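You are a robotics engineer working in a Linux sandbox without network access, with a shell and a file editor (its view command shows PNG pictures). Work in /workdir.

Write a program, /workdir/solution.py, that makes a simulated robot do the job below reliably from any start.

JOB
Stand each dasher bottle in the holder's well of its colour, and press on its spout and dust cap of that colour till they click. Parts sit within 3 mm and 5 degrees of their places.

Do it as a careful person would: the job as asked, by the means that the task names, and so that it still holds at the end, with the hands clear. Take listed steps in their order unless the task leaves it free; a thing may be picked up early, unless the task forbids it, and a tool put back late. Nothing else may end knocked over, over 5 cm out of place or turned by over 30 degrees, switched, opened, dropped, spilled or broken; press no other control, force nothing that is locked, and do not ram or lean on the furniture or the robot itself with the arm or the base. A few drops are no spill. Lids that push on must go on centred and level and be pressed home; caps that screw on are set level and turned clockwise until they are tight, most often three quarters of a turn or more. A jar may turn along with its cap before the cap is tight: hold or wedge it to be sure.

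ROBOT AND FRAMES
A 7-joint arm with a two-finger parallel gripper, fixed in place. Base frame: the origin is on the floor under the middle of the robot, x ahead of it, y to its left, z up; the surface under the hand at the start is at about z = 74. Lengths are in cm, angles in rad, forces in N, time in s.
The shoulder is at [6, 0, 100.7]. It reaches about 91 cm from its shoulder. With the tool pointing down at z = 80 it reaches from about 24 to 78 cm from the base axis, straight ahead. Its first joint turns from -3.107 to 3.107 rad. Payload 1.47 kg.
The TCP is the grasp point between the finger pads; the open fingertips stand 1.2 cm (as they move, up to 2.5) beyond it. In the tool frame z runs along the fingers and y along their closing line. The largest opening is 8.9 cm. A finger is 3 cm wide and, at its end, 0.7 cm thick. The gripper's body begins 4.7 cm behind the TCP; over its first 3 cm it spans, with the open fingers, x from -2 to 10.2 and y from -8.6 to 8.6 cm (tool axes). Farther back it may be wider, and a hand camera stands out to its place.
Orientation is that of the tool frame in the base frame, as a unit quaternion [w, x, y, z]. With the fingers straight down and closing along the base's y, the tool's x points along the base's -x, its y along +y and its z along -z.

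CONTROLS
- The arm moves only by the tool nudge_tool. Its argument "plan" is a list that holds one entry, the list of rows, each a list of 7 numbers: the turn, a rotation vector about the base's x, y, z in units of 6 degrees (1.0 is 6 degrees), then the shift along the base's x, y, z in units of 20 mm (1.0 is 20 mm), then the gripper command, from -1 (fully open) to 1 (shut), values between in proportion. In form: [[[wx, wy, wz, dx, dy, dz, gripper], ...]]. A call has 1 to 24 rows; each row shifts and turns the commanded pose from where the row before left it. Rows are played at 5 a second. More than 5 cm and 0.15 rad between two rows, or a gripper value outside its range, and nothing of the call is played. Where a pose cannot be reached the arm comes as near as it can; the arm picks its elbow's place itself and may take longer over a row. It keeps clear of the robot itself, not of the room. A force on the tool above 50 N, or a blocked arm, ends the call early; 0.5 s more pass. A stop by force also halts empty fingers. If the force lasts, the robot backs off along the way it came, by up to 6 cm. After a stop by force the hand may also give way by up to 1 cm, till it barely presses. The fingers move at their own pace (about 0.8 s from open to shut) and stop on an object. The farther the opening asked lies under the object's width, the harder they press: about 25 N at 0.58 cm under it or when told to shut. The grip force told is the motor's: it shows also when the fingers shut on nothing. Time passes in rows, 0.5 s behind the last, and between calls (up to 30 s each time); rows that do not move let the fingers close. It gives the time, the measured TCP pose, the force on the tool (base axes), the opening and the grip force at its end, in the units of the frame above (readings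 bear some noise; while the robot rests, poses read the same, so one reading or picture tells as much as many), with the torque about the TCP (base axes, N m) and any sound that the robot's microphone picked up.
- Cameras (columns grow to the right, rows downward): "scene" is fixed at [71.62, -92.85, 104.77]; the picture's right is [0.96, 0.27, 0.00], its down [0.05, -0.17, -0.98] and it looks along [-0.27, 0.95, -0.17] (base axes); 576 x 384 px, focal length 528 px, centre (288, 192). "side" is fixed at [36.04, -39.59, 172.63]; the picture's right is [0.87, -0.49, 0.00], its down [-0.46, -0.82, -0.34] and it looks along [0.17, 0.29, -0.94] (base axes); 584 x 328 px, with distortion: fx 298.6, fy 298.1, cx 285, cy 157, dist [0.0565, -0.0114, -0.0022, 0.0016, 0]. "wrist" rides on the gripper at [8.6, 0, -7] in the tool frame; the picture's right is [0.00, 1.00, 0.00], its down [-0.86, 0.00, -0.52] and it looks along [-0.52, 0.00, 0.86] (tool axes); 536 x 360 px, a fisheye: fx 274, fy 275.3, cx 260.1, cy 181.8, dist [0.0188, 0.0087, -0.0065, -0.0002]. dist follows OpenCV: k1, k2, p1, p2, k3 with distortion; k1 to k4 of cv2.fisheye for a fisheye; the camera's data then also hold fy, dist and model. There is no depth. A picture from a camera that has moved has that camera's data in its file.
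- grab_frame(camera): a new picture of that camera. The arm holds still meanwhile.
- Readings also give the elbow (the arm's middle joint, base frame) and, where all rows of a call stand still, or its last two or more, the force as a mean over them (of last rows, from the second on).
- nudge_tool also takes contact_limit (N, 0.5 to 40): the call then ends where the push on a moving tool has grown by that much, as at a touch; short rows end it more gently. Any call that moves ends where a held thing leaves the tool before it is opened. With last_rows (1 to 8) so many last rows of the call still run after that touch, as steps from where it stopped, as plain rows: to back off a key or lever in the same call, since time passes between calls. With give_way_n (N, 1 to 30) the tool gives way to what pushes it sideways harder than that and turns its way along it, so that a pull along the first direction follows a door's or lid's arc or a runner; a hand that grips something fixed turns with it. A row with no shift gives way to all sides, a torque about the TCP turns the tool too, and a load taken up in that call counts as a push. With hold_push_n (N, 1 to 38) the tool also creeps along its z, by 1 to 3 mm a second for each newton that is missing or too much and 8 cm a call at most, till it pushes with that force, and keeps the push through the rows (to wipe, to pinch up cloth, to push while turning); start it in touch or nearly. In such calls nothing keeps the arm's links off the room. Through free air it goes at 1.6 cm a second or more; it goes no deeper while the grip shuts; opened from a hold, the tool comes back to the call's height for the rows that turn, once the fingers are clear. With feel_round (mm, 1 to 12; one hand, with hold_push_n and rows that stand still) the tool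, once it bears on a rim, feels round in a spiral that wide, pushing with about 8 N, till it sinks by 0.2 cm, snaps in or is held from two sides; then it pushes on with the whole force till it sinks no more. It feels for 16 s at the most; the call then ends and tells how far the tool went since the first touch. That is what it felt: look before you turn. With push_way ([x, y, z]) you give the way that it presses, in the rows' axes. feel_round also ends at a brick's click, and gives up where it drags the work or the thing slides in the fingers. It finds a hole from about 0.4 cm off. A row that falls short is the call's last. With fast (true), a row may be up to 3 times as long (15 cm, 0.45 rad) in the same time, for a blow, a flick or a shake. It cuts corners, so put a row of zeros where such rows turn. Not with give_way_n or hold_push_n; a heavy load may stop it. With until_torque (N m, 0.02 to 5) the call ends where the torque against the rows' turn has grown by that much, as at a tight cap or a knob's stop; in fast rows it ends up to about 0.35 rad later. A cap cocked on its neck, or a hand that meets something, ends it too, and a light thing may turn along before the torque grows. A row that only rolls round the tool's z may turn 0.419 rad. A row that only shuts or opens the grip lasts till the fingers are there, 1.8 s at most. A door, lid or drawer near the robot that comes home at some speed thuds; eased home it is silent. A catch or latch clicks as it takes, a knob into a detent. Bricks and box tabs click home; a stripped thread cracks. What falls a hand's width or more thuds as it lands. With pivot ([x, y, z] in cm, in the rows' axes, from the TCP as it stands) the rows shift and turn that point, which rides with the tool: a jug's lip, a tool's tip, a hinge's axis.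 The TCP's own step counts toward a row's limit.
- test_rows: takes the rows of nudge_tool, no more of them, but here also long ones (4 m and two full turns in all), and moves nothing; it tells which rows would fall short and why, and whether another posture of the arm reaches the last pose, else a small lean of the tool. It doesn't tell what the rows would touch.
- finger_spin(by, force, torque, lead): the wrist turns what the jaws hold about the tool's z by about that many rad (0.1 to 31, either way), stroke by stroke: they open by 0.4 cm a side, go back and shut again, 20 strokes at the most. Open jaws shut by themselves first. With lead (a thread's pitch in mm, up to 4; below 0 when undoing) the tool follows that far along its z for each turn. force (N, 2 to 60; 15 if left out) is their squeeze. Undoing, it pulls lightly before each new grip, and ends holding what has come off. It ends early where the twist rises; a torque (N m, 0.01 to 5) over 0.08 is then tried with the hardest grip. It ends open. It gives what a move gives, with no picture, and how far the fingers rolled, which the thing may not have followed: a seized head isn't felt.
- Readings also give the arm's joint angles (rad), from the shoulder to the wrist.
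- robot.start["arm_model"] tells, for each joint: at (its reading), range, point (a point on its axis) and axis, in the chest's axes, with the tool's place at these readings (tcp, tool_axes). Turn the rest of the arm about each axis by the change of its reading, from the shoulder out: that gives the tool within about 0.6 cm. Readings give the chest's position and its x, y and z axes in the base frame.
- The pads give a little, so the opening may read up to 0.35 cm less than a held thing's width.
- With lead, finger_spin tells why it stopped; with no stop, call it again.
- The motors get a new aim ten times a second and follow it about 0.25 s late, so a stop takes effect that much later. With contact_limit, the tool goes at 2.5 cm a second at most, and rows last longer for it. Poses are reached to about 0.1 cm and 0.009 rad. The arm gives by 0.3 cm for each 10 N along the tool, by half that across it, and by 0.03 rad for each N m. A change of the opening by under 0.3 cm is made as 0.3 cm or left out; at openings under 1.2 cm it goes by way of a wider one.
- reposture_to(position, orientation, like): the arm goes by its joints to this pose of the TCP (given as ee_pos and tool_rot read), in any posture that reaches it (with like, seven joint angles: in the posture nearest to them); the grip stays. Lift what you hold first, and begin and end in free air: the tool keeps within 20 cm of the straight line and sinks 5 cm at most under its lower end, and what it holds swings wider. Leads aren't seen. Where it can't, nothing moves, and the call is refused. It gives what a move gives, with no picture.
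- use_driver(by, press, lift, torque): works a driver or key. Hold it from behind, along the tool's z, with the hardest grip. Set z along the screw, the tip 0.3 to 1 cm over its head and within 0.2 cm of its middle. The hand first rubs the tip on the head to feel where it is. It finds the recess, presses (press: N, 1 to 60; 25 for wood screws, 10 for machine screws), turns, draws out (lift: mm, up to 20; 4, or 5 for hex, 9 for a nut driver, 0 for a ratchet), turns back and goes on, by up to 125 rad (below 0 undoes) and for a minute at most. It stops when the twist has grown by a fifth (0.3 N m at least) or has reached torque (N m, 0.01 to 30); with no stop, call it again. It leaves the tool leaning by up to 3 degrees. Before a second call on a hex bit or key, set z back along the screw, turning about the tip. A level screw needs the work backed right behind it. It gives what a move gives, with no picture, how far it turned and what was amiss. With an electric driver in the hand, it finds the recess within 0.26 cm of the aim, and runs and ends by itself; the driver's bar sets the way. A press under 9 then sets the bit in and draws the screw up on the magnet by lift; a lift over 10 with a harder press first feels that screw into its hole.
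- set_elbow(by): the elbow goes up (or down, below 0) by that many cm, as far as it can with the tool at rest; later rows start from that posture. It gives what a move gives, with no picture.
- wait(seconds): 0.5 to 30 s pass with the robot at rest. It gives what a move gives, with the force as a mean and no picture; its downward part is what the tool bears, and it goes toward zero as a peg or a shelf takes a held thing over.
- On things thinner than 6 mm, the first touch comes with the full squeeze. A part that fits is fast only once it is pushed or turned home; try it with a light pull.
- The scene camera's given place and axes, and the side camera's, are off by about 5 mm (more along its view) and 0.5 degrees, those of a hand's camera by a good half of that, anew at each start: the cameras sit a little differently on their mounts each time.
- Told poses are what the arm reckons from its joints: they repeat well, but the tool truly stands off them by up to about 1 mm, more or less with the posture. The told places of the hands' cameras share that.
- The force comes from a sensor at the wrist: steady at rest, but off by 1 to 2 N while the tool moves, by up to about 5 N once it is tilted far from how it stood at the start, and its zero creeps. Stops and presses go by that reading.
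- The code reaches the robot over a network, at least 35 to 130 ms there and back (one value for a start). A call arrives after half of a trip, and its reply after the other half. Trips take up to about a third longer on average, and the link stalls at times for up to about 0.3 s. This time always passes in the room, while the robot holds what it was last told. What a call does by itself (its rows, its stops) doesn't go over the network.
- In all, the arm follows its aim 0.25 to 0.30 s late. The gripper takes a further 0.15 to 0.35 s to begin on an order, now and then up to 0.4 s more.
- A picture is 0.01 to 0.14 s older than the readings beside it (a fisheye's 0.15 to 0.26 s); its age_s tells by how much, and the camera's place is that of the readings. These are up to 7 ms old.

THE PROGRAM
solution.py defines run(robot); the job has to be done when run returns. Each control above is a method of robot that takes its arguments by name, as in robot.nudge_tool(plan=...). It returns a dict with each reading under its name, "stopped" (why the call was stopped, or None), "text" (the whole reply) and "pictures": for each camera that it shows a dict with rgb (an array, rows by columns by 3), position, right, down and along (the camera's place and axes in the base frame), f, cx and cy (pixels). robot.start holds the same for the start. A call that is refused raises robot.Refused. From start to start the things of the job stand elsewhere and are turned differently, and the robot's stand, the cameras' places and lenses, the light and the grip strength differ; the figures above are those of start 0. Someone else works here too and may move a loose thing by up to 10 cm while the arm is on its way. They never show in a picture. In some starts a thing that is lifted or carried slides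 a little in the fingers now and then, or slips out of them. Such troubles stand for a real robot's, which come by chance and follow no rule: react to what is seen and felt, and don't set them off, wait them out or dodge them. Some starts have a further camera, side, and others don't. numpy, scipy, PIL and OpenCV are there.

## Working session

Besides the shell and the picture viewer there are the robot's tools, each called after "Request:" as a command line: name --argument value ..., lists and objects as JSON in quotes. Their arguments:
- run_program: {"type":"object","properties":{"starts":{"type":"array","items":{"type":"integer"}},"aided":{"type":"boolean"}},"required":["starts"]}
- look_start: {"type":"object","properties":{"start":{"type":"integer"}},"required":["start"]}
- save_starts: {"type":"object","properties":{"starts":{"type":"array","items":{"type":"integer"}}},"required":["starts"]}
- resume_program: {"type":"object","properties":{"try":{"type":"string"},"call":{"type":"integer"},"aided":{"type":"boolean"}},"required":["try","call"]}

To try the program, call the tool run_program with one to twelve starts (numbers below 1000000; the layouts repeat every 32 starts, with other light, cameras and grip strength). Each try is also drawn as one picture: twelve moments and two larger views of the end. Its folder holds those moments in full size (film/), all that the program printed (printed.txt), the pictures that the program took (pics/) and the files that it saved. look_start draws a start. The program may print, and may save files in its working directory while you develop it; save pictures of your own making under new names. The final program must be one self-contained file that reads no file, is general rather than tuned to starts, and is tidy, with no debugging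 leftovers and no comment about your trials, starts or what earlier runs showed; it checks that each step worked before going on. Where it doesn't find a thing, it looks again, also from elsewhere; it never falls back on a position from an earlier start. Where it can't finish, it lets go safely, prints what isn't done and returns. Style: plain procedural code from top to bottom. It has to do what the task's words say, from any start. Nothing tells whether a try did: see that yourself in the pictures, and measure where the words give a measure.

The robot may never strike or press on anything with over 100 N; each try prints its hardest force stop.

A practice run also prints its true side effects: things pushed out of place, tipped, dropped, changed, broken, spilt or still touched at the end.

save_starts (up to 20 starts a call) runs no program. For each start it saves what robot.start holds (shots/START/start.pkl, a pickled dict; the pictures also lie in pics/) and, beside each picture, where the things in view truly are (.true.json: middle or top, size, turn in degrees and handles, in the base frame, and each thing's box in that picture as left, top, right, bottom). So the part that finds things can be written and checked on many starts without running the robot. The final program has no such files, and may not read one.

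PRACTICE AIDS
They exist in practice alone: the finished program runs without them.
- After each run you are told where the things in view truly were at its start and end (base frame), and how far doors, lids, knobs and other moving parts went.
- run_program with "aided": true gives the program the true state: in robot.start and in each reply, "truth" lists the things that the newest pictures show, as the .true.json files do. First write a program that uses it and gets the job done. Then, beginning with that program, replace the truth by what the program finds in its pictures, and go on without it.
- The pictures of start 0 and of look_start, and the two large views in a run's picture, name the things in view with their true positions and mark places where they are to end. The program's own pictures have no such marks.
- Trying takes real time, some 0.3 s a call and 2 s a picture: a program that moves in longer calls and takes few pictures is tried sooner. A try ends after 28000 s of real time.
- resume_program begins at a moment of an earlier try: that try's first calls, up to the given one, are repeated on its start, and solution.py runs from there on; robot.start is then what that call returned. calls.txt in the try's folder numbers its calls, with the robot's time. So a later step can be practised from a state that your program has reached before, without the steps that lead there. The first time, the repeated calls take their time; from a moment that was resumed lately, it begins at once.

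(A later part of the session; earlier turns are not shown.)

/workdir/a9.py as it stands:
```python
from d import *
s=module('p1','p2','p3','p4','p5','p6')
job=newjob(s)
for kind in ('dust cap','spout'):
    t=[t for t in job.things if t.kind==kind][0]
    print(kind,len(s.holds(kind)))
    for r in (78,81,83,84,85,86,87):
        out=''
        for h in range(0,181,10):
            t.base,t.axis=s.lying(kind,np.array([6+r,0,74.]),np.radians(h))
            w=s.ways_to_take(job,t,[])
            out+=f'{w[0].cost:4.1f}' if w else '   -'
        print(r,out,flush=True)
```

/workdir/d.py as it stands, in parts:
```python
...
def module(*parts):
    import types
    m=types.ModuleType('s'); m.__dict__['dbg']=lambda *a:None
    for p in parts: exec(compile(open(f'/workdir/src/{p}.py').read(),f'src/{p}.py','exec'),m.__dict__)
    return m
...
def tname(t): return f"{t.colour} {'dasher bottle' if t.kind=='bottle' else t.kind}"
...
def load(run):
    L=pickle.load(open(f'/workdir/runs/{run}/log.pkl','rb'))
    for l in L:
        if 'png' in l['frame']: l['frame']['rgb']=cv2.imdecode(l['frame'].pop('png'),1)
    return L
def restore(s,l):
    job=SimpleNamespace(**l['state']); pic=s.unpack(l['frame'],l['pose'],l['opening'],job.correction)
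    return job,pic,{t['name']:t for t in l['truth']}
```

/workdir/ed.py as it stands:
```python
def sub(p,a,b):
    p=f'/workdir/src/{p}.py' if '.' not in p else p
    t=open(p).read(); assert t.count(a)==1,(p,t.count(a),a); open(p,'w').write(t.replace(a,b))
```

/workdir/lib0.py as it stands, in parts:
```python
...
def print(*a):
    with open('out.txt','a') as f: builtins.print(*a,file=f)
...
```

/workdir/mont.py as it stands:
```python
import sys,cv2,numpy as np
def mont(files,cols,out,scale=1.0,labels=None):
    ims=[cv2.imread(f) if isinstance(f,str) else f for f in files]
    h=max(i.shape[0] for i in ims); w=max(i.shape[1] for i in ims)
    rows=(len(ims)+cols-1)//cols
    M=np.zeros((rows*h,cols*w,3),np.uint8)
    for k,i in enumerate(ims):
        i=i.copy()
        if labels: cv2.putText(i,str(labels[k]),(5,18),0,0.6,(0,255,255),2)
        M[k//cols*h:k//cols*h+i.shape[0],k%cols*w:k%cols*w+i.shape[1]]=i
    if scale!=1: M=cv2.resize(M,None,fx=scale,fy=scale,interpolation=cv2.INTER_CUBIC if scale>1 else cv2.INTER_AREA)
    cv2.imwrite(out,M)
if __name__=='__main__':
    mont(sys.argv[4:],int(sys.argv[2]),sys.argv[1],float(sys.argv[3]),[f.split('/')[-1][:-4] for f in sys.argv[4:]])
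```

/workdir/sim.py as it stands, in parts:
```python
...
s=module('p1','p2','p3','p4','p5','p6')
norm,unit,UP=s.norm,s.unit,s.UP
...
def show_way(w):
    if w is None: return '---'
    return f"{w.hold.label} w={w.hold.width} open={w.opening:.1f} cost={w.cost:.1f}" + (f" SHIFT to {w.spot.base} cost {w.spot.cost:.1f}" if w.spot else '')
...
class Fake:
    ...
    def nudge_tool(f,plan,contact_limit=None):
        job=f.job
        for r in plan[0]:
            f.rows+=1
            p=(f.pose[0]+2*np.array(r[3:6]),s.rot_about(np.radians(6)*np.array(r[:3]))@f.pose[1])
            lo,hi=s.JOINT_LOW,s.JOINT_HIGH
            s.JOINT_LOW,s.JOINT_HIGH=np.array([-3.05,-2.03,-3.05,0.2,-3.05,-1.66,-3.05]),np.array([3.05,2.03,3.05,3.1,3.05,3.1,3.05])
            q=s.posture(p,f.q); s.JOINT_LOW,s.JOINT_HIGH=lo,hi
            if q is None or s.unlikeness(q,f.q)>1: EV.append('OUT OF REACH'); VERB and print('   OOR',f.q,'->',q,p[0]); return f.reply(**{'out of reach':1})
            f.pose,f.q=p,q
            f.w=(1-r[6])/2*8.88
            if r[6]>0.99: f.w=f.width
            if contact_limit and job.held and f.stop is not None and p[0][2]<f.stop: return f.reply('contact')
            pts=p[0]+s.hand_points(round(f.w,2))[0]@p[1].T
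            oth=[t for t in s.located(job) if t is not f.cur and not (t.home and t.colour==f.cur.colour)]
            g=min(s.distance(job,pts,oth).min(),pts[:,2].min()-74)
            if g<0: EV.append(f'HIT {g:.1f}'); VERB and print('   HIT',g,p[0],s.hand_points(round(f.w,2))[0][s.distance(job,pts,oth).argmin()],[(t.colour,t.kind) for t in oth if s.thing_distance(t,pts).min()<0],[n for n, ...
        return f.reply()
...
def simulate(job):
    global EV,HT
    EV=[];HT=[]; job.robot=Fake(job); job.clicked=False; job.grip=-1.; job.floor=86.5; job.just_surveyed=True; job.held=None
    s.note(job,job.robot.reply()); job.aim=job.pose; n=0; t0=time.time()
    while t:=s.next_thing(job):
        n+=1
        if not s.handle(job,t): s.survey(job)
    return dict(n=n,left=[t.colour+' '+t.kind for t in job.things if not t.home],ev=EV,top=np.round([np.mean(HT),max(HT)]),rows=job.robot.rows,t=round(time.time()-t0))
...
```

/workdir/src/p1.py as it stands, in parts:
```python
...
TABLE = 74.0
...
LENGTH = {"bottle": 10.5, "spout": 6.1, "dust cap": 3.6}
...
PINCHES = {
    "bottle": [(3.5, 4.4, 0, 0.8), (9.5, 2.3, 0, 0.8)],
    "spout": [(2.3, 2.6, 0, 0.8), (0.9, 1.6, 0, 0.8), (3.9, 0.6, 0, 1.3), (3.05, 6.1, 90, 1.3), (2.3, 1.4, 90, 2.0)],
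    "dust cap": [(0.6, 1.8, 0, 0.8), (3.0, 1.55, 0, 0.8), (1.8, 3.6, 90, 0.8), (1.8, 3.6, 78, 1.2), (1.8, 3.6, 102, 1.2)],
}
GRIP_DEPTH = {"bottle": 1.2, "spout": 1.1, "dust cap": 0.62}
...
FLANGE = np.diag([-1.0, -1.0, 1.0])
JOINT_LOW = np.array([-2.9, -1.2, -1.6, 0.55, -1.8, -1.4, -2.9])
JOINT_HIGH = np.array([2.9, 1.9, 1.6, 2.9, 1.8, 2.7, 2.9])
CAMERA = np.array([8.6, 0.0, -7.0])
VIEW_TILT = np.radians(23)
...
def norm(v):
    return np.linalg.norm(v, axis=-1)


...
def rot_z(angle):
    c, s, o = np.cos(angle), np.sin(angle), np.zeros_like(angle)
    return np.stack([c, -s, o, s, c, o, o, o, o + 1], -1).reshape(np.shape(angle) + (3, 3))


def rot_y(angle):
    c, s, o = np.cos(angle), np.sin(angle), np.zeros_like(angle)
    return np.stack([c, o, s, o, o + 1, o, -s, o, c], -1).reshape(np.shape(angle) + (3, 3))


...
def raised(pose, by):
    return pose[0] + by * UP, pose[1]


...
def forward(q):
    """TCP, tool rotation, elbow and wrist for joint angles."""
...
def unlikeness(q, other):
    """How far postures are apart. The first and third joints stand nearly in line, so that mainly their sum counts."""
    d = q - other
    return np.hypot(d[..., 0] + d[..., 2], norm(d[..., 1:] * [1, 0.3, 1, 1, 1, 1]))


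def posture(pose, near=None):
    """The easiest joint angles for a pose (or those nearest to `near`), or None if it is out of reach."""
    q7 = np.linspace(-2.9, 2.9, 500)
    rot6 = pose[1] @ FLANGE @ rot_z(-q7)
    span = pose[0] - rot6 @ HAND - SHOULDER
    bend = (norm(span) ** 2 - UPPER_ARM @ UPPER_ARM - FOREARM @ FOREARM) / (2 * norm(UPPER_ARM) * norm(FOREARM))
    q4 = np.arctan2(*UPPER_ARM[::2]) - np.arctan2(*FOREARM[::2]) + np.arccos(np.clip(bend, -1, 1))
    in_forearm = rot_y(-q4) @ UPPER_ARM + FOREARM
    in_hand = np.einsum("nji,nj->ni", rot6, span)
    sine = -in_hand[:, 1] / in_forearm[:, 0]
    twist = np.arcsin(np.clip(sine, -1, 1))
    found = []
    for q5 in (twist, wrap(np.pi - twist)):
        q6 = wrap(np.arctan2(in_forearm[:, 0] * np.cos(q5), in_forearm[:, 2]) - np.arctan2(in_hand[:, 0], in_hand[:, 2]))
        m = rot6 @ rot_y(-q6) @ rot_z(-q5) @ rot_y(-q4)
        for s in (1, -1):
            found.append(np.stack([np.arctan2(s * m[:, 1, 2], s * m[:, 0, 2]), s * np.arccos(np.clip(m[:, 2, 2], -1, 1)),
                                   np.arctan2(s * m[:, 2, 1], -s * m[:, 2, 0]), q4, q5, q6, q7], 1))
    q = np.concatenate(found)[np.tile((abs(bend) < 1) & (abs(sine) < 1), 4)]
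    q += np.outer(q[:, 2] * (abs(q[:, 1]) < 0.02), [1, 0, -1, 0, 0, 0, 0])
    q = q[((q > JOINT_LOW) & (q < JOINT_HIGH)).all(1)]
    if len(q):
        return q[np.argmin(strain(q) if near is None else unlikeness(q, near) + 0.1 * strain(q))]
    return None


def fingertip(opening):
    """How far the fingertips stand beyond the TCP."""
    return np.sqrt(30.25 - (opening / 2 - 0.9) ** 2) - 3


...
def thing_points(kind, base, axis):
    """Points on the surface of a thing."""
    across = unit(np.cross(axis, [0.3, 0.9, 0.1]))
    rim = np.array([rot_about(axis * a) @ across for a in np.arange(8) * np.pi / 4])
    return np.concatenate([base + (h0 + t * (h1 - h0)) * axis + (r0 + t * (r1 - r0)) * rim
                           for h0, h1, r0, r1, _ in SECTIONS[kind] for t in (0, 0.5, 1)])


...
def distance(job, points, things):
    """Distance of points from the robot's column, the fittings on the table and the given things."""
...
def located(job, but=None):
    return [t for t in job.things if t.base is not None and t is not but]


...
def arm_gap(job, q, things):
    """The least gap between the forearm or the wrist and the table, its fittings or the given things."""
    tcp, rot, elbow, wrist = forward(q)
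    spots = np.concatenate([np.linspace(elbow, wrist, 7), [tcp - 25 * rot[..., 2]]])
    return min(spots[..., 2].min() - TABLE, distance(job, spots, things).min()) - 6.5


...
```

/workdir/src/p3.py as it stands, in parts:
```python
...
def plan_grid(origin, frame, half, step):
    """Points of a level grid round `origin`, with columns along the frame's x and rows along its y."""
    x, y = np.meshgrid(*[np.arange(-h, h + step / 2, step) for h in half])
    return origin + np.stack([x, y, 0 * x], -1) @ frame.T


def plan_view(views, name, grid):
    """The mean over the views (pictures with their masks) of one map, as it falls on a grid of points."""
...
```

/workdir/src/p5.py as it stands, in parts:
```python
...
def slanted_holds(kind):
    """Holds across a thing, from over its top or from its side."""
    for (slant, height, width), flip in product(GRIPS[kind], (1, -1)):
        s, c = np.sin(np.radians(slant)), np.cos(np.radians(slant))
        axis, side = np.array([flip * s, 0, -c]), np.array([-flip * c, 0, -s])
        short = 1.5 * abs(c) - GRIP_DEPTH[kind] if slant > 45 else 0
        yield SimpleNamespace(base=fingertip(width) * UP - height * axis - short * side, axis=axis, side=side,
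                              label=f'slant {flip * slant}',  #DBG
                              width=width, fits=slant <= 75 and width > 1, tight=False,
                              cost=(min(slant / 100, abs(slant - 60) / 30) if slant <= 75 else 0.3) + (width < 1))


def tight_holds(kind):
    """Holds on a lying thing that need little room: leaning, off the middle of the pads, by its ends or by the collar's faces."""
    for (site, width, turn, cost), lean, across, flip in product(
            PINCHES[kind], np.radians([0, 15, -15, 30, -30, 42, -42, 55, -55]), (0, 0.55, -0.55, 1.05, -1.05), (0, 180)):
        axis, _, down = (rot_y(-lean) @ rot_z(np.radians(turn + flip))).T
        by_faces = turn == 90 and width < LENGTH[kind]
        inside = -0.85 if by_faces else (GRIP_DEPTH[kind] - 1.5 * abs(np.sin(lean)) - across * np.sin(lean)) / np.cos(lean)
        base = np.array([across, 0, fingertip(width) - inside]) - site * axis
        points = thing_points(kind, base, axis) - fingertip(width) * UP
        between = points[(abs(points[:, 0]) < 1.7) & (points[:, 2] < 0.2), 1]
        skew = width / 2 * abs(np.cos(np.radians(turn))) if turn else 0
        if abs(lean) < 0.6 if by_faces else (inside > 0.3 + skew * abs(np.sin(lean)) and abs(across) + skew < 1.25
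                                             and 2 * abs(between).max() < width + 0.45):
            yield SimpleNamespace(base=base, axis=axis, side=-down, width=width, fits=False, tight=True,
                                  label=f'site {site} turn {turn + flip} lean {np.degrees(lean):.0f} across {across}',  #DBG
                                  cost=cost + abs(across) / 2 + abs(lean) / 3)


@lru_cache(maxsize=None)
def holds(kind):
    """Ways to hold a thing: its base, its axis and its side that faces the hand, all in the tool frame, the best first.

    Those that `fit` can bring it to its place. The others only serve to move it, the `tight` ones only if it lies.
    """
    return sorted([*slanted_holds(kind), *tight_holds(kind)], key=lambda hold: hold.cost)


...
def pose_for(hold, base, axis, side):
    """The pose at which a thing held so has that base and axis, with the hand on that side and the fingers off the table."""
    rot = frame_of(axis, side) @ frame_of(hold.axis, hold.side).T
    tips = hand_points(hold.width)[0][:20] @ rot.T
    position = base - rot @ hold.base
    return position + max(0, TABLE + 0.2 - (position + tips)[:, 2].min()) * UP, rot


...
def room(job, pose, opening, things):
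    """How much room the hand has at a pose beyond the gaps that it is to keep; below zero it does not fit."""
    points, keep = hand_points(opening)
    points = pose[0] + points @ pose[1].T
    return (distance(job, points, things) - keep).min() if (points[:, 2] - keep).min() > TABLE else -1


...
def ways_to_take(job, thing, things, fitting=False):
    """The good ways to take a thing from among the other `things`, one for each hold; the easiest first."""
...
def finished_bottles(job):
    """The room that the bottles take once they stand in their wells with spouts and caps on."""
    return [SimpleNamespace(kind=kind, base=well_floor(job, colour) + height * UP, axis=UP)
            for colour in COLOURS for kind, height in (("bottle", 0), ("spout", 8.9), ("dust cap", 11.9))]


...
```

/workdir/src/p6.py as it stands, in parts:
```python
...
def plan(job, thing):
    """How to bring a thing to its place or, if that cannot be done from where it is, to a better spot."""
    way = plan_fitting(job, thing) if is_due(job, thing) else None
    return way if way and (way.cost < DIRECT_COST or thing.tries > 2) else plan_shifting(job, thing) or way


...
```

View /workdir/v/arm.png

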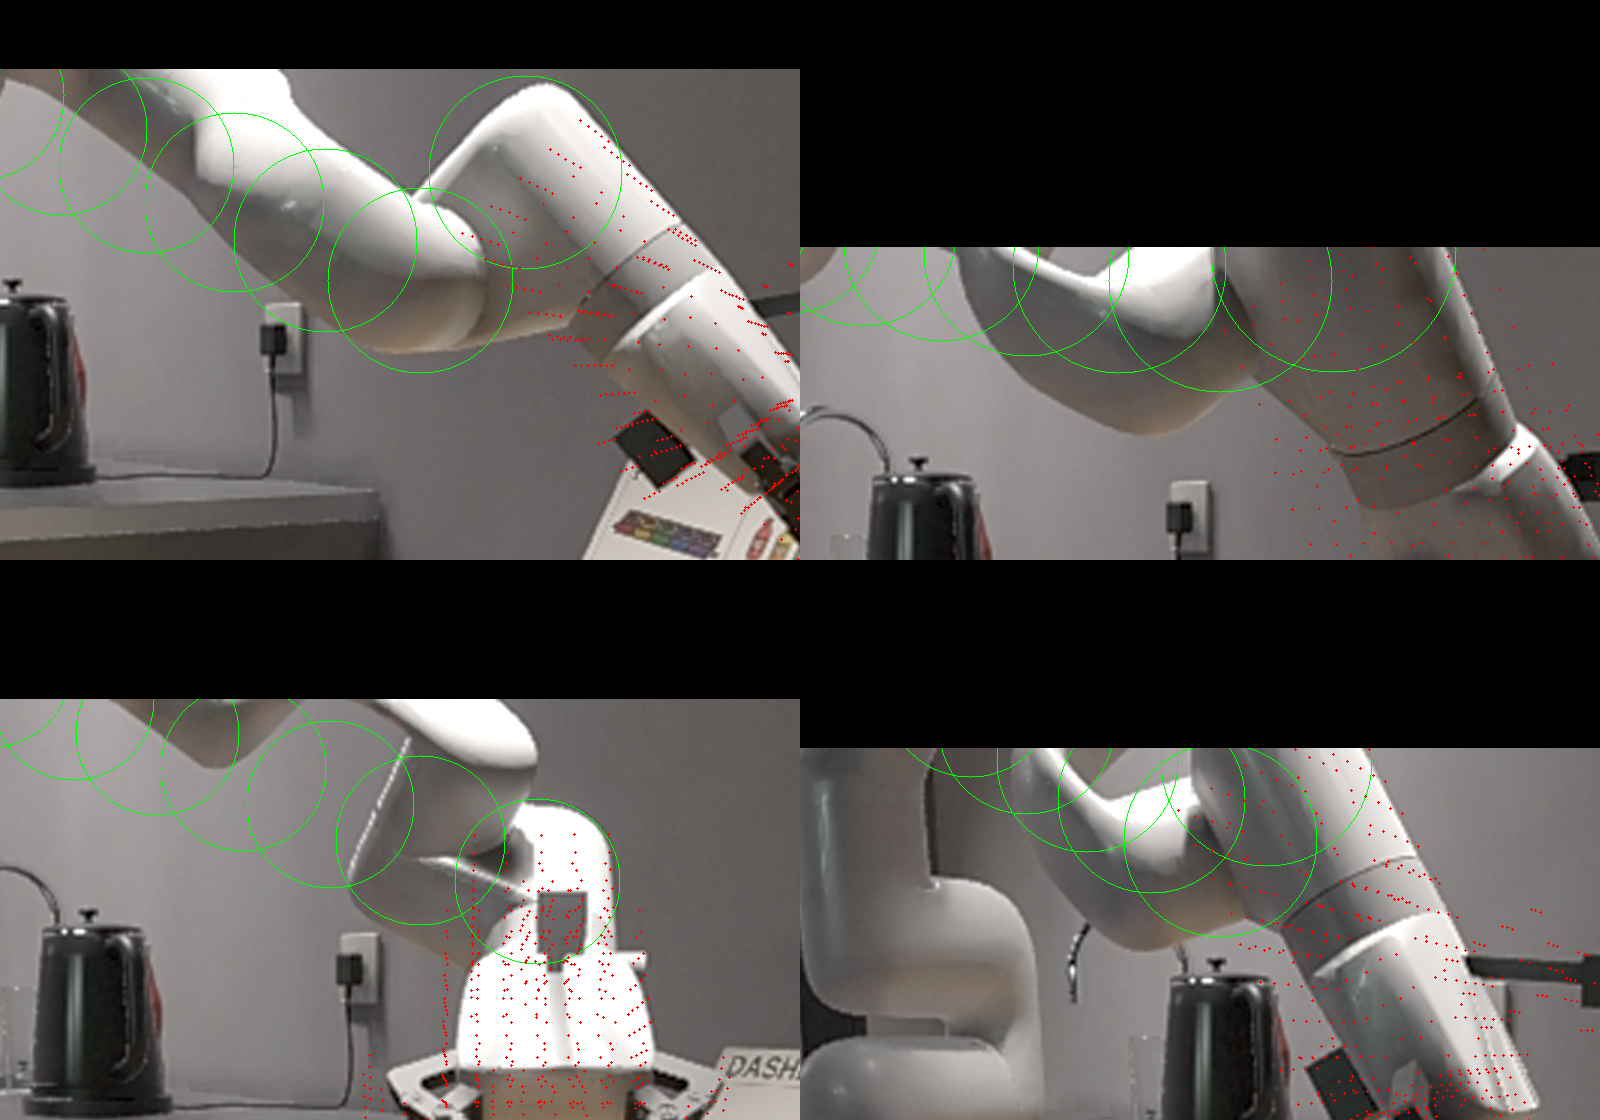

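```bash
cd /workdir && python3 - <<'E'
from ed import sub
sub('p1','''    spots = np.concatenate([np.linspace(elbow, wrist, 7), [tcp - 25 * rot[..., 2]]])
    return min(spots[..., 2].min() - TABLE, distance(job, spots, things).min()) - 6.5''','''    forearm, housing = np.linspace(elbow, wrist, 7), 5 * unit(np.cross(rot[..., 2], wrist - tcp))
    spots = np.concatenate([forearm, forearm[-2:] + housing, forearm[-2:] - housing, [tcp - 25 * rot[..., 2]]])
    return min(spots[..., 2].min() - TABLE, distance(job, spots, things).min()) - 4.6''')
sub('p1','''(3.9, 0.6, 0, 1.3), (3.05, 6.1, 90, 1.3), (2.3, 1.4, 90, 2.0)],
    "dust cap": [(0.6, 1.8, 0, 0.8), (3.0, 1.55, 0, 0.8), (1.8, 3.6, 90, 0.8), (1.8, 3.6, 78, 1.2), (1.8, 3.6, 102, 1.2)],''','''(3.9, 0.6, 0, 1.3), (3.05, 6.1, 90, 1.3), (2.3, 1.4, 90, 2.0),
              (2.3, 2.8, 20, 2.2), (2.3, 2.8, -20, 2.2)],
    "dust cap": [(0.6, 1.8, 0, 0.8), (3.0, 1.55, 0, 0.8), (1.8, 3.6, 90, 0.8), (1.8, 3.6, 78, 1.2), (1.8, 3.6, 102, 1.2),
                 (1.6, 2.15, 20, 2.2), (1.6, 2.15, -20, 2.2)],''')
sub('p5','''        skew = width / 2 * abs(np.cos(np.radians(turn))) if turn else 0
''','''        skew = width / 2 * abs(np.sin(np.radians(2 * turn))) / 2
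''')
sub('p5','width + 0.45):','width + 0.45 + (0.5 if abs(turn) == 20 else 0)):')
sub('p5','things) < 1.5:','things) < 1.2:')
sub('p6','abs(job.reading["opening"] - way.hold.width) < 0.45','abs(job.reading["opening"] - way.hold.width) < min(0.45 + 0.15 * way.hold.tight, 0.6 * way.hold.width)')
E
cat > a11.py <<'E'
from sim import *
print([h.label for h in s.holds('dust cap') if 'turn 20 ' in h.label])
print([h.label for h in s.holds('spout') if 'turn 20 ' in h.label])
L=load('014_start5'); job=SimpleNamespace(**L[10]['state']); pickle.dump((job,{}),open('/tmp/job5.pkl','wb')); print(L[10].get('tag'),[t.home for t in job.things])
E
export OMP_NUM_THREADS=1; python3 a11.py; python3 sim.py 5 & python3 syn.py -v 2 13 > /tmp/o13; wait; grep -m1 -B4 -A5 "NO ROUTE" /tmp/o13 | cut -c1-200
```

```text
['site 1.6 turn 20 lean 0 across 0', 'site 1.6 turn 20 lean 0 across 0.55', 'site 1.6 turn 20 lean 0 across -0.55']
['site 2.3 turn 20 lean 0 across 0', 'site 2.3 turn 20 lean 15 across 0', 'site 2.3 turn 20 lean -15 across 0', 'site 2.3 turn 20 lean 0 across 0.55', 'site 2.3 turn 20 lean 0 across -0.55', 'site 2.3 turn 20 lean 15 across 0.55', 'site 2.3 turn 20 lean 15 across -0.55', 'site 2.3 turn 20 lean -15 across 0.55', 'site 2.3 turn 20 lean -15 across -0.55', 'site 2.3 turn 20 lean 30 across -0.55', 'site 2.3 turn 20 lean -30 across 0.55', 'site 2.3 turn 20 lean 42 across -0.55', 'site 2.3 turn 20 lean -42 across 0.55']
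('hover', 5) [False, False, False, False, False, False, False, False, False, False, False, False, False, False, False]
 5 17 ['red dust cap'] ['rs:slant 105|0.5', 'bd:slant 105|0.3', 'pd:slant -105|0.3'] [92. 97.] 1120 26
   travel [55.22 11.32 95.2 ] rise 9 drop 0 [0.08 0.64 0.09 1.53 0.12 1.18 0.62] [ 0.27 -0.1  -0.04  2.35 -0.01  0.49  0.01]
   PLAN yellow spout slant 60 w=2.6 open=4.4 cost=1.2
   travel [61.44 11.82 87.1 ] rise 0 drop 3 [ 0.27 -0.1  -0.04  2.35 -0.01  0.49  0.01] [0.06 0.79 0.03 1.09 0.27 1.7  0.59]
   route [48.03 18.75 91.64] (24, array([82., 82., 84., 90., 91., 92.]))
   route [54.38 -4.39 95.2 ] NO ROUTE
   route [54.38 -4.39 95.2 ] NO ROUTE
   route [54.38 -4.39 95.2 ] NO ROUTE
   route [51.09 -4.09 94.47] NO ROUTE
   route [57.81 -4.7  96.19] NO ROUTE
   route [47.8  -3.8  94.06] NO ROUTE
```

```bash
cd /workdir && python3 - <<'E'
from ed import sub
t=open('src/p5.py').read()
a=t.index("def tight_holds"); b=t.index("@lru_cache(maxsize=None)\ndef holds")
t=t[:a]+'''def tight_holds(kind):
    """Holds on a lying thing that need little room or reach: leaning, askew, off the middle of the pads, or endwise."""
    for (site, width, turn, cost), lean, across, flip in product(
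            PINCHES[kind], np.radians([0, 15, -15, 30, -30, 42, -42, 55, -55]), (0, 0.55, -0.55, 1.05, -1.05), (0, 180)):
        axis, _, down = (rot_y(-lean) @ rot_z(np.radians(turn + flip))).T
        by_faces = turn == 90 and width < LENGTH[kind]
        inside = -0.85 if by_faces else (GRIP_DEPTH[kind] - 1.5 * abs(np.sin(lean)) - across * np.sin(lean)) / np.cos(lean)
        base = np.array([across, 0, fingertip(width) - inside]) - site * axis
        points = thing_points(kind, base, axis) - fingertip(width) * UP
        spare = 2 * abs(points[(abs(points[:, 0]) < 1.7) & (points[:, 2] < 0.2), 1]).max(initial=width / 2) - width
        slack = spare if 0 < abs(turn) < 45 else 0
        off = width / 2 * abs(np.cos(np.radians(turn))) if turn > 45 else 0
        if abs(lean) < 0.6 if by_faces else inside > 0.3 + off * abs(np.sin(lean)) and abs(across) + off < 1.25 and spare - slack < 0.45:
            yield SimpleNamespace(base=base, axis=axis, side=-down, width=width + slack, slack=slack, fits=False, tight=True,
                                  label=f'site {site} turn {turn + flip} lean {np.degrees(lean):.0f} across {across}',  #DBG
                                  cost=cost + abs(across) / 2 + abs(lean) / 3)


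'''+t[b:]
open('src/p5.py','w').write(t)
sub('p5','width=width, fits=slant','width=width, slack=0, fits=slant')
sub('p1','(2.3, 2.8, 20, 2.2), (2.3, 2.8, -20, 2.2)','(2.3, 2.6, 20, 2.2), (2.3, 2.6, -20, 2.2)')
sub('p1','(1.6, 2.15, 20, 2.2), (1.6, 2.15, -20, 2.2)','(1.6, 1.7, 20, 2.2), (1.6, 1.7, -20, 2.2)')
sub('p6','abs(job.reading["opening"] - way.hold.width) < min(0.45 + 0.15 * way.hold.tight, 0.6 * way.hold.width)','-0.45 - way.hold.slack < job.reading["opening"] - way.hold.width < 0.45')
sub('p1','''JOINT_LOW = np.array([-2.9, -1.2, -1.6, 0.55, -1.8, -1.4, -2.9])
JOINT_HIGH = np.array([2.9, 1.9, 1.6, 2.9, 1.8, 2.7, 2.9])
''','''JOINT_RANGE = np.array([[-3.0, -2.0, -3.0, 0.5, -3.0, -1.6, -3.0], [3.0, 2.0, 3.0, 3.0, 3.0, 3.0, 3.0]])
EASY_RANGE = np.array([[-2.9, -1.2, -1.6, 0.55, -1.8, -1.4, -2.9], [2.9, 1.9, 1.6, 2.9, 1.8, 2.7, 2.9]])
''')
sub('p1','q7 = np.linspace(-2.9, 2.9, 500)','''low, high = EASY_RANGE if near is None else JOINT_RANGE
    q7 = np.linspace(low[6], high[6], 500)''')
sub('p1','((q > JOINT_LOW) & (q < JOINT_HIGH))','((q >= low) & (q <= high))')
t=open('sim.py').read()
a=t.index("            lo,hi=s.JOINT_LOW"); b=t.index("            if q is None or s.unl")
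open('sim.py','w').write(t[:a]+"            q=s.posture(p,f.q)\n"+t[b:])
E
export OMP_NUM_THREADS=1; python3 a11.py; python3 sim.py 5 & python3 syn.py 13 1 10| cut -c1-200; wait
cat > a6.py <<'E'
from d import *
s=module('p1','p2','p3','p4','p5','p6')
job,T=pickle.load(open('/tmp/job5.pkl','rb')); t=job.things[10]
for h in s.holds(t.kind):
    pose=s.pose_for(h,t.base,t.axis,s.UP); qa=s.posture(s.raised(pose,15)); q=s.posture(pose)
    if q is not None and qa is not None: print(h.label,round(h.width,1),'room',round(s.room(job,pose,h.width+0.9,[]),2),q,s.forward(q)[3],'gap',[round(s.arm_gap(job,q,[x]),1) for x in job.things[:5]], [round(s.arm_gap(job,q,[x]),1) for x in s.finished_bottles(job)[::3]])
E
python3 a6.py | cut -c1-220
```

```text
['site 1.6 turn 20 lean 0 across 0', 'site 1.6 turn 20 lean 0 across 0.55', 'site 1.6 turn 20 lean 0 across -0.55', 'site 1.6 turn 20 lean 15 across -0.55', 'site 1.6 turn 20 lean -15 across 0.55', 'site 1.6 turn 20 lean 0 across 1.05', 'site 1.6 turn 20 lean 0 across -1.05', 'site 1.6 turn 20 lean 15 across -1.05', 'site 1.6 turn 20 lean -15 across 1.05', 'site 1.6 turn 20 lean 30 across -1.05', 'site 1.6 turn 20 lean -30 across 1.05', 'site 1.6 turn 20 lean 42 across -1.05', 'site 1.6 turn 20 lean -42 across 1.05', 'site 1.6 turn 20 lean 55 across -1.05', 'site 1.6 turn 20 lean -55 across 1.05']
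['site 2.3 turn 20 lean 0 across 0', 'site 2.3 turn 20 lean 15 across 0', 'site 2.3 turn 20 lean -15 across 0', 'site 2.3 turn 20 lean 30 across 0', 'site 2.3 turn 20 lean -30 across 0', 'site 2.3 turn 20 lean 0 across 0.55', 'site 2.3 turn 20 lean 0 across -0.55', 'site 2.3 turn 20 lean 15 across 0.55', 'site 2.3 turn 20 lean 15 across -0.55', 'site 2.3 turn 20 lean -15 across 0.55', 'site 2.3 turn 20 lean -15 across -0.55', 'site 2.3 turn 20 lean 30 across -0.55', 'site 2.3 turn 20 lean -30 across 0.55', 'site 2.3 turn 20 lean 42 across -0.55', 'site 2.3 turn 20 lean -42 across 0.55', 'site 2.3 turn 20 lean 0 across 1.05', 'site 2.3 turn 20 lean 0 across -1.05', 'site 2.3 turn 20 lean 55 across -0.55', 'site 2.3 turn 20 lean -55 across 0.55', 'site 2.3 turn 20 lean 15 across 1.05', 'site 2.3 turn 20 lean 15 across -1.05', 'site 2.3 turn 20 lean -15 across 1.05', 'site 2.3 turn 20 lean -15 across -1.05', 'site 2.3 turn 20 lean 30 across -1.05', 'site 2.3 turn 20 lean -30 across 1.05', 'site 2.3 turn 20 lean 42 across -1.05', 'site 2.3 turn 20 lean -42 across 1.05', 'site 2.3 turn 20 lean 55 across -1.05', 'site 2.3 turn 20 lean -55 across 1.05']
('hover', 5) [False, False, False, False, False, False, False, False, False, False, False, False, False, False, False]
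site 1.8 turn 90 lean 42 across -1.05 3.6 room 2.34 [ 0.85  1.29 -0.3   0.84 -0.44  0.51  1.21] [52.8  42.01 93.2 ] gap [np.float64(8.4), np.float64(6.0), np.float64(8.4), np.float64(2.0), np.float64(8.4)] [np.float64(8.
site 1.8 turn 270 lean -42 across 1.05 3.6 room 2.34 [ 0.84  1.29 -0.27  0.84 -0.47  0.52 -1.91] [52.88 41.96 93.27] gap [np.float64(8.4), np.float64(8.4), np.float64(8.4), np.float64(2.1), np.float64(8.4)] [np.float64(8
site 1.8 turn 90 lean 55 across -1.05 3.6 room 1.61 [ 0.86  1.25 -0.27  0.95 -1.08  0.46  1.8 ] [51.57 41.82 91.97] gap [np.float64(5.7), np.float64(3.3), np.float64(5.7), np.float64(0.5), np.float64(5.7)] [np.float64(5.
site 1.8 turn 270 lean -55 across 1.05 3.6 room -1 [ 0.86  1.25 -0.25  0.95 -1.09  0.47 -1.34] [51.58 41.83 91.99] gap [np.float64(5.7), np.float64(3.3), np.float64(5.7), np.float64(0.5), np.float64(5.7)] [np.float64(5.1
site 1.6 turn 160 lean 42 across -1.05 2.5 room 0.6 [ 0.42  1.28  0.35  0.89  0.52  0.44 -1.19] [58.54 33.64 92.39] gap [np.float64(7.3), np.float64(7.3), np.float64(7.3), np.float64(7.3), np.float64(7.3)] [np.float64(7.
site 1.6 turn -20 lean -42 across 1.05 2.7 room -1 [0.43 1.28 0.33 0.89 0.56 0.45 1.94] [58.53 33.72 92.47] gap [np.float64(7.3), np.float64(7.3), np.float64(7.3), np.float64(7.3), np.float64(7.3)] [np.float64(7.3), np.f
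site 1.6 turn 160 lean 55 across -1.05 2.1 room -1.05 [ 0.42  1.25  0.3   0.98  1.25  0.42 -1.84] [57.96 32.93 91.5 ] gap [np.float64(5.5), np.float64(5.5), np.float64(5.5), np.float64(5.5), np.float64(5.5)] [np.float64(
site 1.6 turn -20 lean -55 across 1.05 1.9 room -1 [0.43 1.25 0.28 0.98 1.26 0.43 1.3 ] [57.98 32.94 91.52] gap [np.float64(5.5), np.float64(5.5), np.float64(5.5), np.float64(5.5), np.float64(5.5)] [np.float64(5.5), np.fTraceback (most recent call last):
  File "/workdir/syn.py", line 28, in <module>
    res=simulate(layout(i))
  File "/workdir/sim.py", line 61, in simulate
    while t:=s.next_thing(job):
             ~~~~~~~~~~~~^^^^^
  File "src/p6.py", line 168, in next_thing
    direct = [(way.cost, i) for i, way in enumerate(plan_fitting(job, t) for t in due) if way and way.cost < DIRECT_COST]
                                          ~~~~~~~~~^^^^^^^^^^^^^^^^^^^^^^^^^^^^^^^^^^^
  File "src/p6.py", line 168, in <genexpr>
    direct = [(way.cost, i) for i, way in enumerate(plan_fitting(job, t) for t in due) if way and way.cost < DIRECT_COST]
                                                    ~~~~~~~~~~~~^^^^^^^^
  File "src/p5.py", line 120, in plan_fitting
    fits = ways_to_fit(job, thing, way.hold, posture(pose_for(way.hold, thing.base, thing.axis, way.side)))
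  File "src/p5.py", line 110, in ways_to_fit
    ways.append((cost + 0.15 * unlikeness(posture(pose), joints), side))
                               ~~~~~~~~~~^^^^^^^^^^^^^^^^^^^^^^^
  File "src/p1.py", line 146, in unlikeness
    d = q - other
        ~~^~~~~~~
TypeError: unsupported operand type(s) for -: 'NoneType' and 'float'
Traceback (most recent call last):
  File "/workdir/sim.py", line 70, in <module>
    print(f'{i:2d}',*simulate(job).values(),flush=True)
                     ~~~~~~~~^^^^^
  File "/workdir/sim.py", line 61, in simulate
    while t:=s.next_thing(job):
             ~~~~~~~~~~~~^^^^^
  File "src/p6.py", line 168, in next_thing
    direct = [(way.cost, i) for i, way in enumerate(plan_fitting(job, t) for t in due) if way and way.cost < DIRECT_COST]
                                          ~~~~~~~~~^^^^^^^^^^^^^^^^^^^^^^^^^^^^^^^^^^^
  File "src/p6.py", line 168, in <genexpr>
    direct = [(way.cost, i) for i, way in enumerate(plan_fitting(job, t) for t in due) if way and way.cost < DIRECT_COST]
                                                    ~~~~~~~~~~~~^^^^^^^^
  File "src/p5.py", line 120, in plan_fitting
    fits = ways_to_fit(job, thing, way.hold, posture(pose_for(way.hold, thing.base, thing.axis, way.side)))
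  File "src/p5.py", line 110, in ways_to_fit
    ways.append((cost + 0.15 * unlikeness(posture(pose), joints), side))
                               ~~~~~~~~~~^^^^^^^^^^^^^^^^^^^^^^^
  File "src/p1.py", line 146, in unlikeness
    d = q - other
        ~~^~~~~~~
TypeError: unsupported operand type(s) for -: 'NoneType' and 'float'
```

```bash
cd /workdir && python3 - <<'E'
from ed import sub
sub('p5','''    below = posture(pose, above) if above is not None else None
    if below is None or unlikeness(below, above) > 1 or''','''    below = posture(pose) if above is not None else None
    if below is None or unlikeness(below, above) > 1 or''')
E
export OMP_NUM_THREADS=1; python3 sim.py 5 15 14 & python3 syn.py 13 1 10| cut -c1-200; wait;  python3 a9.py
```

```text
 5 17 ['red dust cap'] ['rs:slant 105|0.5', 'bd:slant 105|0.3', 'pd:slant -105|0.3'] [92. 97.] 1121 27
13 19 [] [] ['rd:site 1.8 turn 270 lean 0 across -1.05|3.6'] [92. 96.] 22
 1 17 [] ['HIT -0.1'] [] [93. 96.] 21
10 19 [] [] [] [91. 96.] 21
15 20 [] ['ys:site 3.05 turn 270 lean 55 across -0.55|1.9', 'rd:site 3.0 turn 0 lean 15 across -0.55|1.3', 'gd:site 0.6 turn 180 lean 15 across -1.05|2.0', 'rs:site 0.9 turn 0 lean 15 across 1.05|1.4', 'bd:site 0.6 turn 180 lean -15 across 0.55|1.8'] [91. 96.] 1370 45
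14 19 [] ['gd:site 1.8 turn 270 lean 0 across 0.55|1.4', 'bs:site 2.3 turn 90 lean 0 across -0.55|3.3', 'ps:slant 105|0.4', 'pd:site 1.8 turn 90 lean 0 across 0.55|1.5'] [93. 99.] 1368 25
dust cap 182
78  0.3 0.3 0.3 0.3 0.4 0.4 1.6 1.5 1.5 1.5 1.5 1.5 0.9 0.1 0.1 0.1 0.1 0.0 0.0
81  0.3 0.3 0.4 0.4 0.6 2.0 1.7 1.7 1.6 1.5 1.5 1.5 1.7 1.0 0.5 0.1 0.0 0.0 0.0
83  0.3 0.3 0.3 0.8 1.9 2.3 2.0 1.7 1.6 1.6 1.6 1.6 1.7 2.0 0.9 0.5 0.1 0.0 0.0
84  0.3 0.4 0.7 1.9 2.2 2.8 2.0 1.9 1.6 1.6 1.6 1.6 1.9 2.2 1.4 0.6 0.4 0.2 0.1
85  0.7 0.8 1.3 1.9 2.7 3.5 2.3 2.0 1.9 1.7 1.7 1.9 2.1 2.6 3.3 1.0 0.4 0.4 0.3
86  1.6 1.8 1.9 2.2 3.4 3.9 2.8 2.2 1.9 1.7 1.7 2.0 2.4 4.0 3.6 2.4 0.8 0.5 0.4
87  1.6 1.7 2.1 2.7 3.8   -   - 2.6 2.1 1.9 1.9 2.3 2.9   - 4.0 3.5 2.2 0.9 0.8
spout 316
78  0.3 0.3 0.3 0.4 0.4 0.5 1.0 1.5 1.5 1.5 1.5 1.5 1.0 0.4 0.1 0.1 0.0 0.0 0.0
81  0.3 0.3 0.3 0.4 0.4 1.2 2.0 1.5 1.5 1.5 1.5 1.5 1.7 1.2 0.5 0.2 0.0 0.0 0.0
83  0.3 0.3 0.4 0.4 1.0 2.6 2.2 1.9 1.9 1.8 1.9 1.9 1.9 2.2 1.0 0.4 0.5 0.3 0.2
84  0.3 0.3 0.4 0.7 2.1 3.1 2.3 2.1 1.8 1.8 1.8 1.9 2.3 2.5 2.8 0.7 0.4 0.4 0.3
85  0.3 0.3 0.6 1.2 2.7 3.3 2.6 2.3 2.1 1.9 2.0 2.2 2.4 3.0 3.1 1.2 0.6 0.4 0.3
86  0.5 0.6 1.0 2.2 3.2 3.6 3.2 2.5 2.1 1.9 2.0 2.3 2.7 3.6 3.2 3.0 1.1 0.7 0.6
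87  1.1 1.3 2.1 3.1 3.5   -   - 3.0 2.4 2.2 2.3 2.6 3.4   - 3.5 3.1 2.9 1.3 1.1
```

```bash
cd /workdir && cat > a6.py <<'E'
from sim import *
import sim
job,T=pickle.load(open('/tmp/job5.pkl','rb')); t=job.things[10]
print(t.base,t.axis)
nt=s.next_thing
def nt2(job):
    w=s.ways_to_take(job,t,s.located(job,but=t)); l=s.ways_to_take(job,t,s.finished_bottles(job))
    print([x.colour[0]+x.kind[0] for x in job.things if x.home],'now',w and show_way(w[0]),'later',l and show_way(l[0]),'plan',show_way(s.plan(job,t)))
    if sum(x.home for x in job.things)>=5: sys.exit()
    return nt(job)
s.next_thing=nt2
simulate(job)
E
python3 a6.py | cut -c1-260
```

```text
[71.98 52.01 74.95] [-0.01 -1.   -0.07]
[] now [] later [] plan ---
[] now [] later [] plan ---
['bb'] now [] later [] plan ---
['rb', 'bb'] now [] later [] plan ---
['rb', 'gb', 'bb'] now [] later [] plan ---
['rb', 'yb', 'gb', 'bb'] now [] later [] plan ---
['rb', 'yb', 'gb', 'bb', 'pb'] now site 1.8 turn 90 lean 42 across -1.05 w=3.6 open=5.4 cost=1.9 later [] plan site 1.8 turn 90 lean 42 across -1.05 w=3.6 open=5.4 cost=1.9 SHIFT to [78.35 31.62 74.95] cost 1.5
```

```bash
cd /workdir && python3 - <<'E'
from ed import sub
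sub('p6','''    if any(t.kind == "bottle" for t in loose):
        first += [t for t in loose if t.kind != "bottle" and not any(w.cost < 4 for w in ways_to_take(job, t, finished_bottles(job)))]
    for thing in first:''','''    for thing in first + [t for t in loose if t.kind != "bottle" and gets_shut_in(job, t)]:''')
sub('p6','''def plan(job, thing):''','''def gets_shut_in(job, thing):
    """Whether a part is hard to get at once the bottles are finished, and easier now."""
    later = min((way.cost for way in ways_to_take(job, thing, finished_bottles(job))), default=np.inf)
    return later > 3 and any(way.cost < later - 0.7 for way in ways_to_take(job, thing, located(job, but=thing)))


def plan(job, thing):''')
E
cat > c1.py <<'E'
from d import *
s=module('p1','p2','p3','p4','p5','p6')
def top_map(job,top,pics):
    h={'bottle':10.0,'spout':2.6,'dust cap':3.0}[top.kind]
    grid=s.plan_grid(top.base+h*s.UP,s.rot_z(job.place[3]),(5.5,5.5),0.15)
    return grid,cv2.GaussianBlur(s.plan_view([(p,p.free) for p in pics],top.colour,grid),(0,0),2.5)
rows=[]
for run,sel in [('013_start12',None)]+[(f'014_start{i}',-5) for i in (2,5,6,7,9,13,16,19)]+[('014_start7',2),('014_start13',2)]:
    L=load(run)
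    if sel is None: L=[l for l in L if 366<l['call']<=383]
    elif sel==2: 
        c={'014_start7':263,'014_start13':212}[run]; L=[l for l in L if c<l['call']][:5]
    else: L=L[-5:]
    job,_,T=restore(s,L[-1]); pics=[restore(s,l)[1] for l in L]; row=[];txt=''
    for c in s.COLOURS:
        top=[t for t in job.things if t.home and t.colour==c][-1]
        grid,m=top_map(job,top,pics)
        w=np.clip(m-0.9*m.max(),0,None); p=(grid*w[...,None]).sum((0,1))/w.sum()
        tr=np.array(T[tname(top)]['centre'])
        txt+=f"{top.kind[0]} {m.max():.2f} off {np.linalg.norm((p-top.base)[:2]):.2f} e{np.linalg.norm((p-tr)[:2]):.2f} | "
        row.append(cv2.resize(np.uint8(m*255),(120,120)))
    print(run,len(pics),txt); rows.append(np.vstack(row))
cv2.imwrite('v/top.png',np.hstack(rows))
E
python3 c1.py
```

```text
013_start12 5 d 0.86 off 0.20 e0.11 | s 0.93 off 0.20 e0.28 | s 0.92 off 2.97 e0.33 | d 0.88 off 0.25 e0.12 | s 0.90 off 0.21 e0.13 | 
014_start2 5 d 0.86 off 0.21 e0.13 | d 0.60 off 0.43 e0.56 | d 0.83 off 0.03 e0.05 | d 0.86 off 0.22 e0.05 | d 0.85 off 0.24 e0.04 | 
014_start5 5 s 0.90 off 0.44 e0.51 | d 0.81 off 0.03 e0.16 | d 0.85 off 0.26 e0.15 | d 0.80 off 0.24 e0.18 | d 0.86 off 0.37 e0.13 | 
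014_start6 5 d 0.88 off 0.19 e0.12 | d 0.64 off 0.58 e0.36 | d 0.89 off 0.27 e0.12 | d 0.82 off 0.16 e0.08 | d 0.86 off 0.21 e0.17 | 
014_start7 5 d 0.90 off 0.29 e0.17 | d 0.79 off 0.23 e0.09 | d 0.88 off 0.04 e0.18 | d 0.84 off 0.22 e0.19 | d 0.87 off 0.16 e0.11 | 
014_start9 5 d 0.87 off 0.19 e0.09 | d 0.75 off 0.20 e0.03 | d 0.87 off 0.26 e0.19 | d 0.85 off 0.10 e0.13 | d 0.85 off 0.18 e0.11 | 
014_start13 5 d 0.88 off 0.32 e0.20 | d 0.57 off 0.29 e0.39 | d 0.84 off 0.11 e0.14 | d 0.78 off 0.35 e0.09 | d 0.86 off 0.21 e0.09 | 
014_start16 5 d 0.88 off 0.11 e0.10 | d 0.69 off 0.34 e0.40 | d 0.84 off 0.31 e0.12 | d 0.87 off 0.31 e0.08 | d 0.86 off 0.11 e0.10 | 
014_start19 5 d 0.89 off 0.20 e0.15 | d 0.84 off 0.07 e0.15 | d 0.83 off 0.05 e0.07 | d 0.80 off 0.14 e0.08 | d 0.87 off 0.12 e0.14 | 
014_start7 5 b 0.80 off 0.14 e0.22 | s 0.91 off 0.20 e0.35 | s 0.87 off 0.08 e0.13 | s 0.89 off 0.13 e0.09 | s 0.91 off 0.23 e0.20 | 
014_start13 5 s 0.90 off 0.53 e0.53 | s 0.84 off 0.11 e0.08 | s 0.80 off 0.17 e0.17 | b 0.70 off 0.64 e0.70 | b 0.70 off 0.92 e0.91 | 
```

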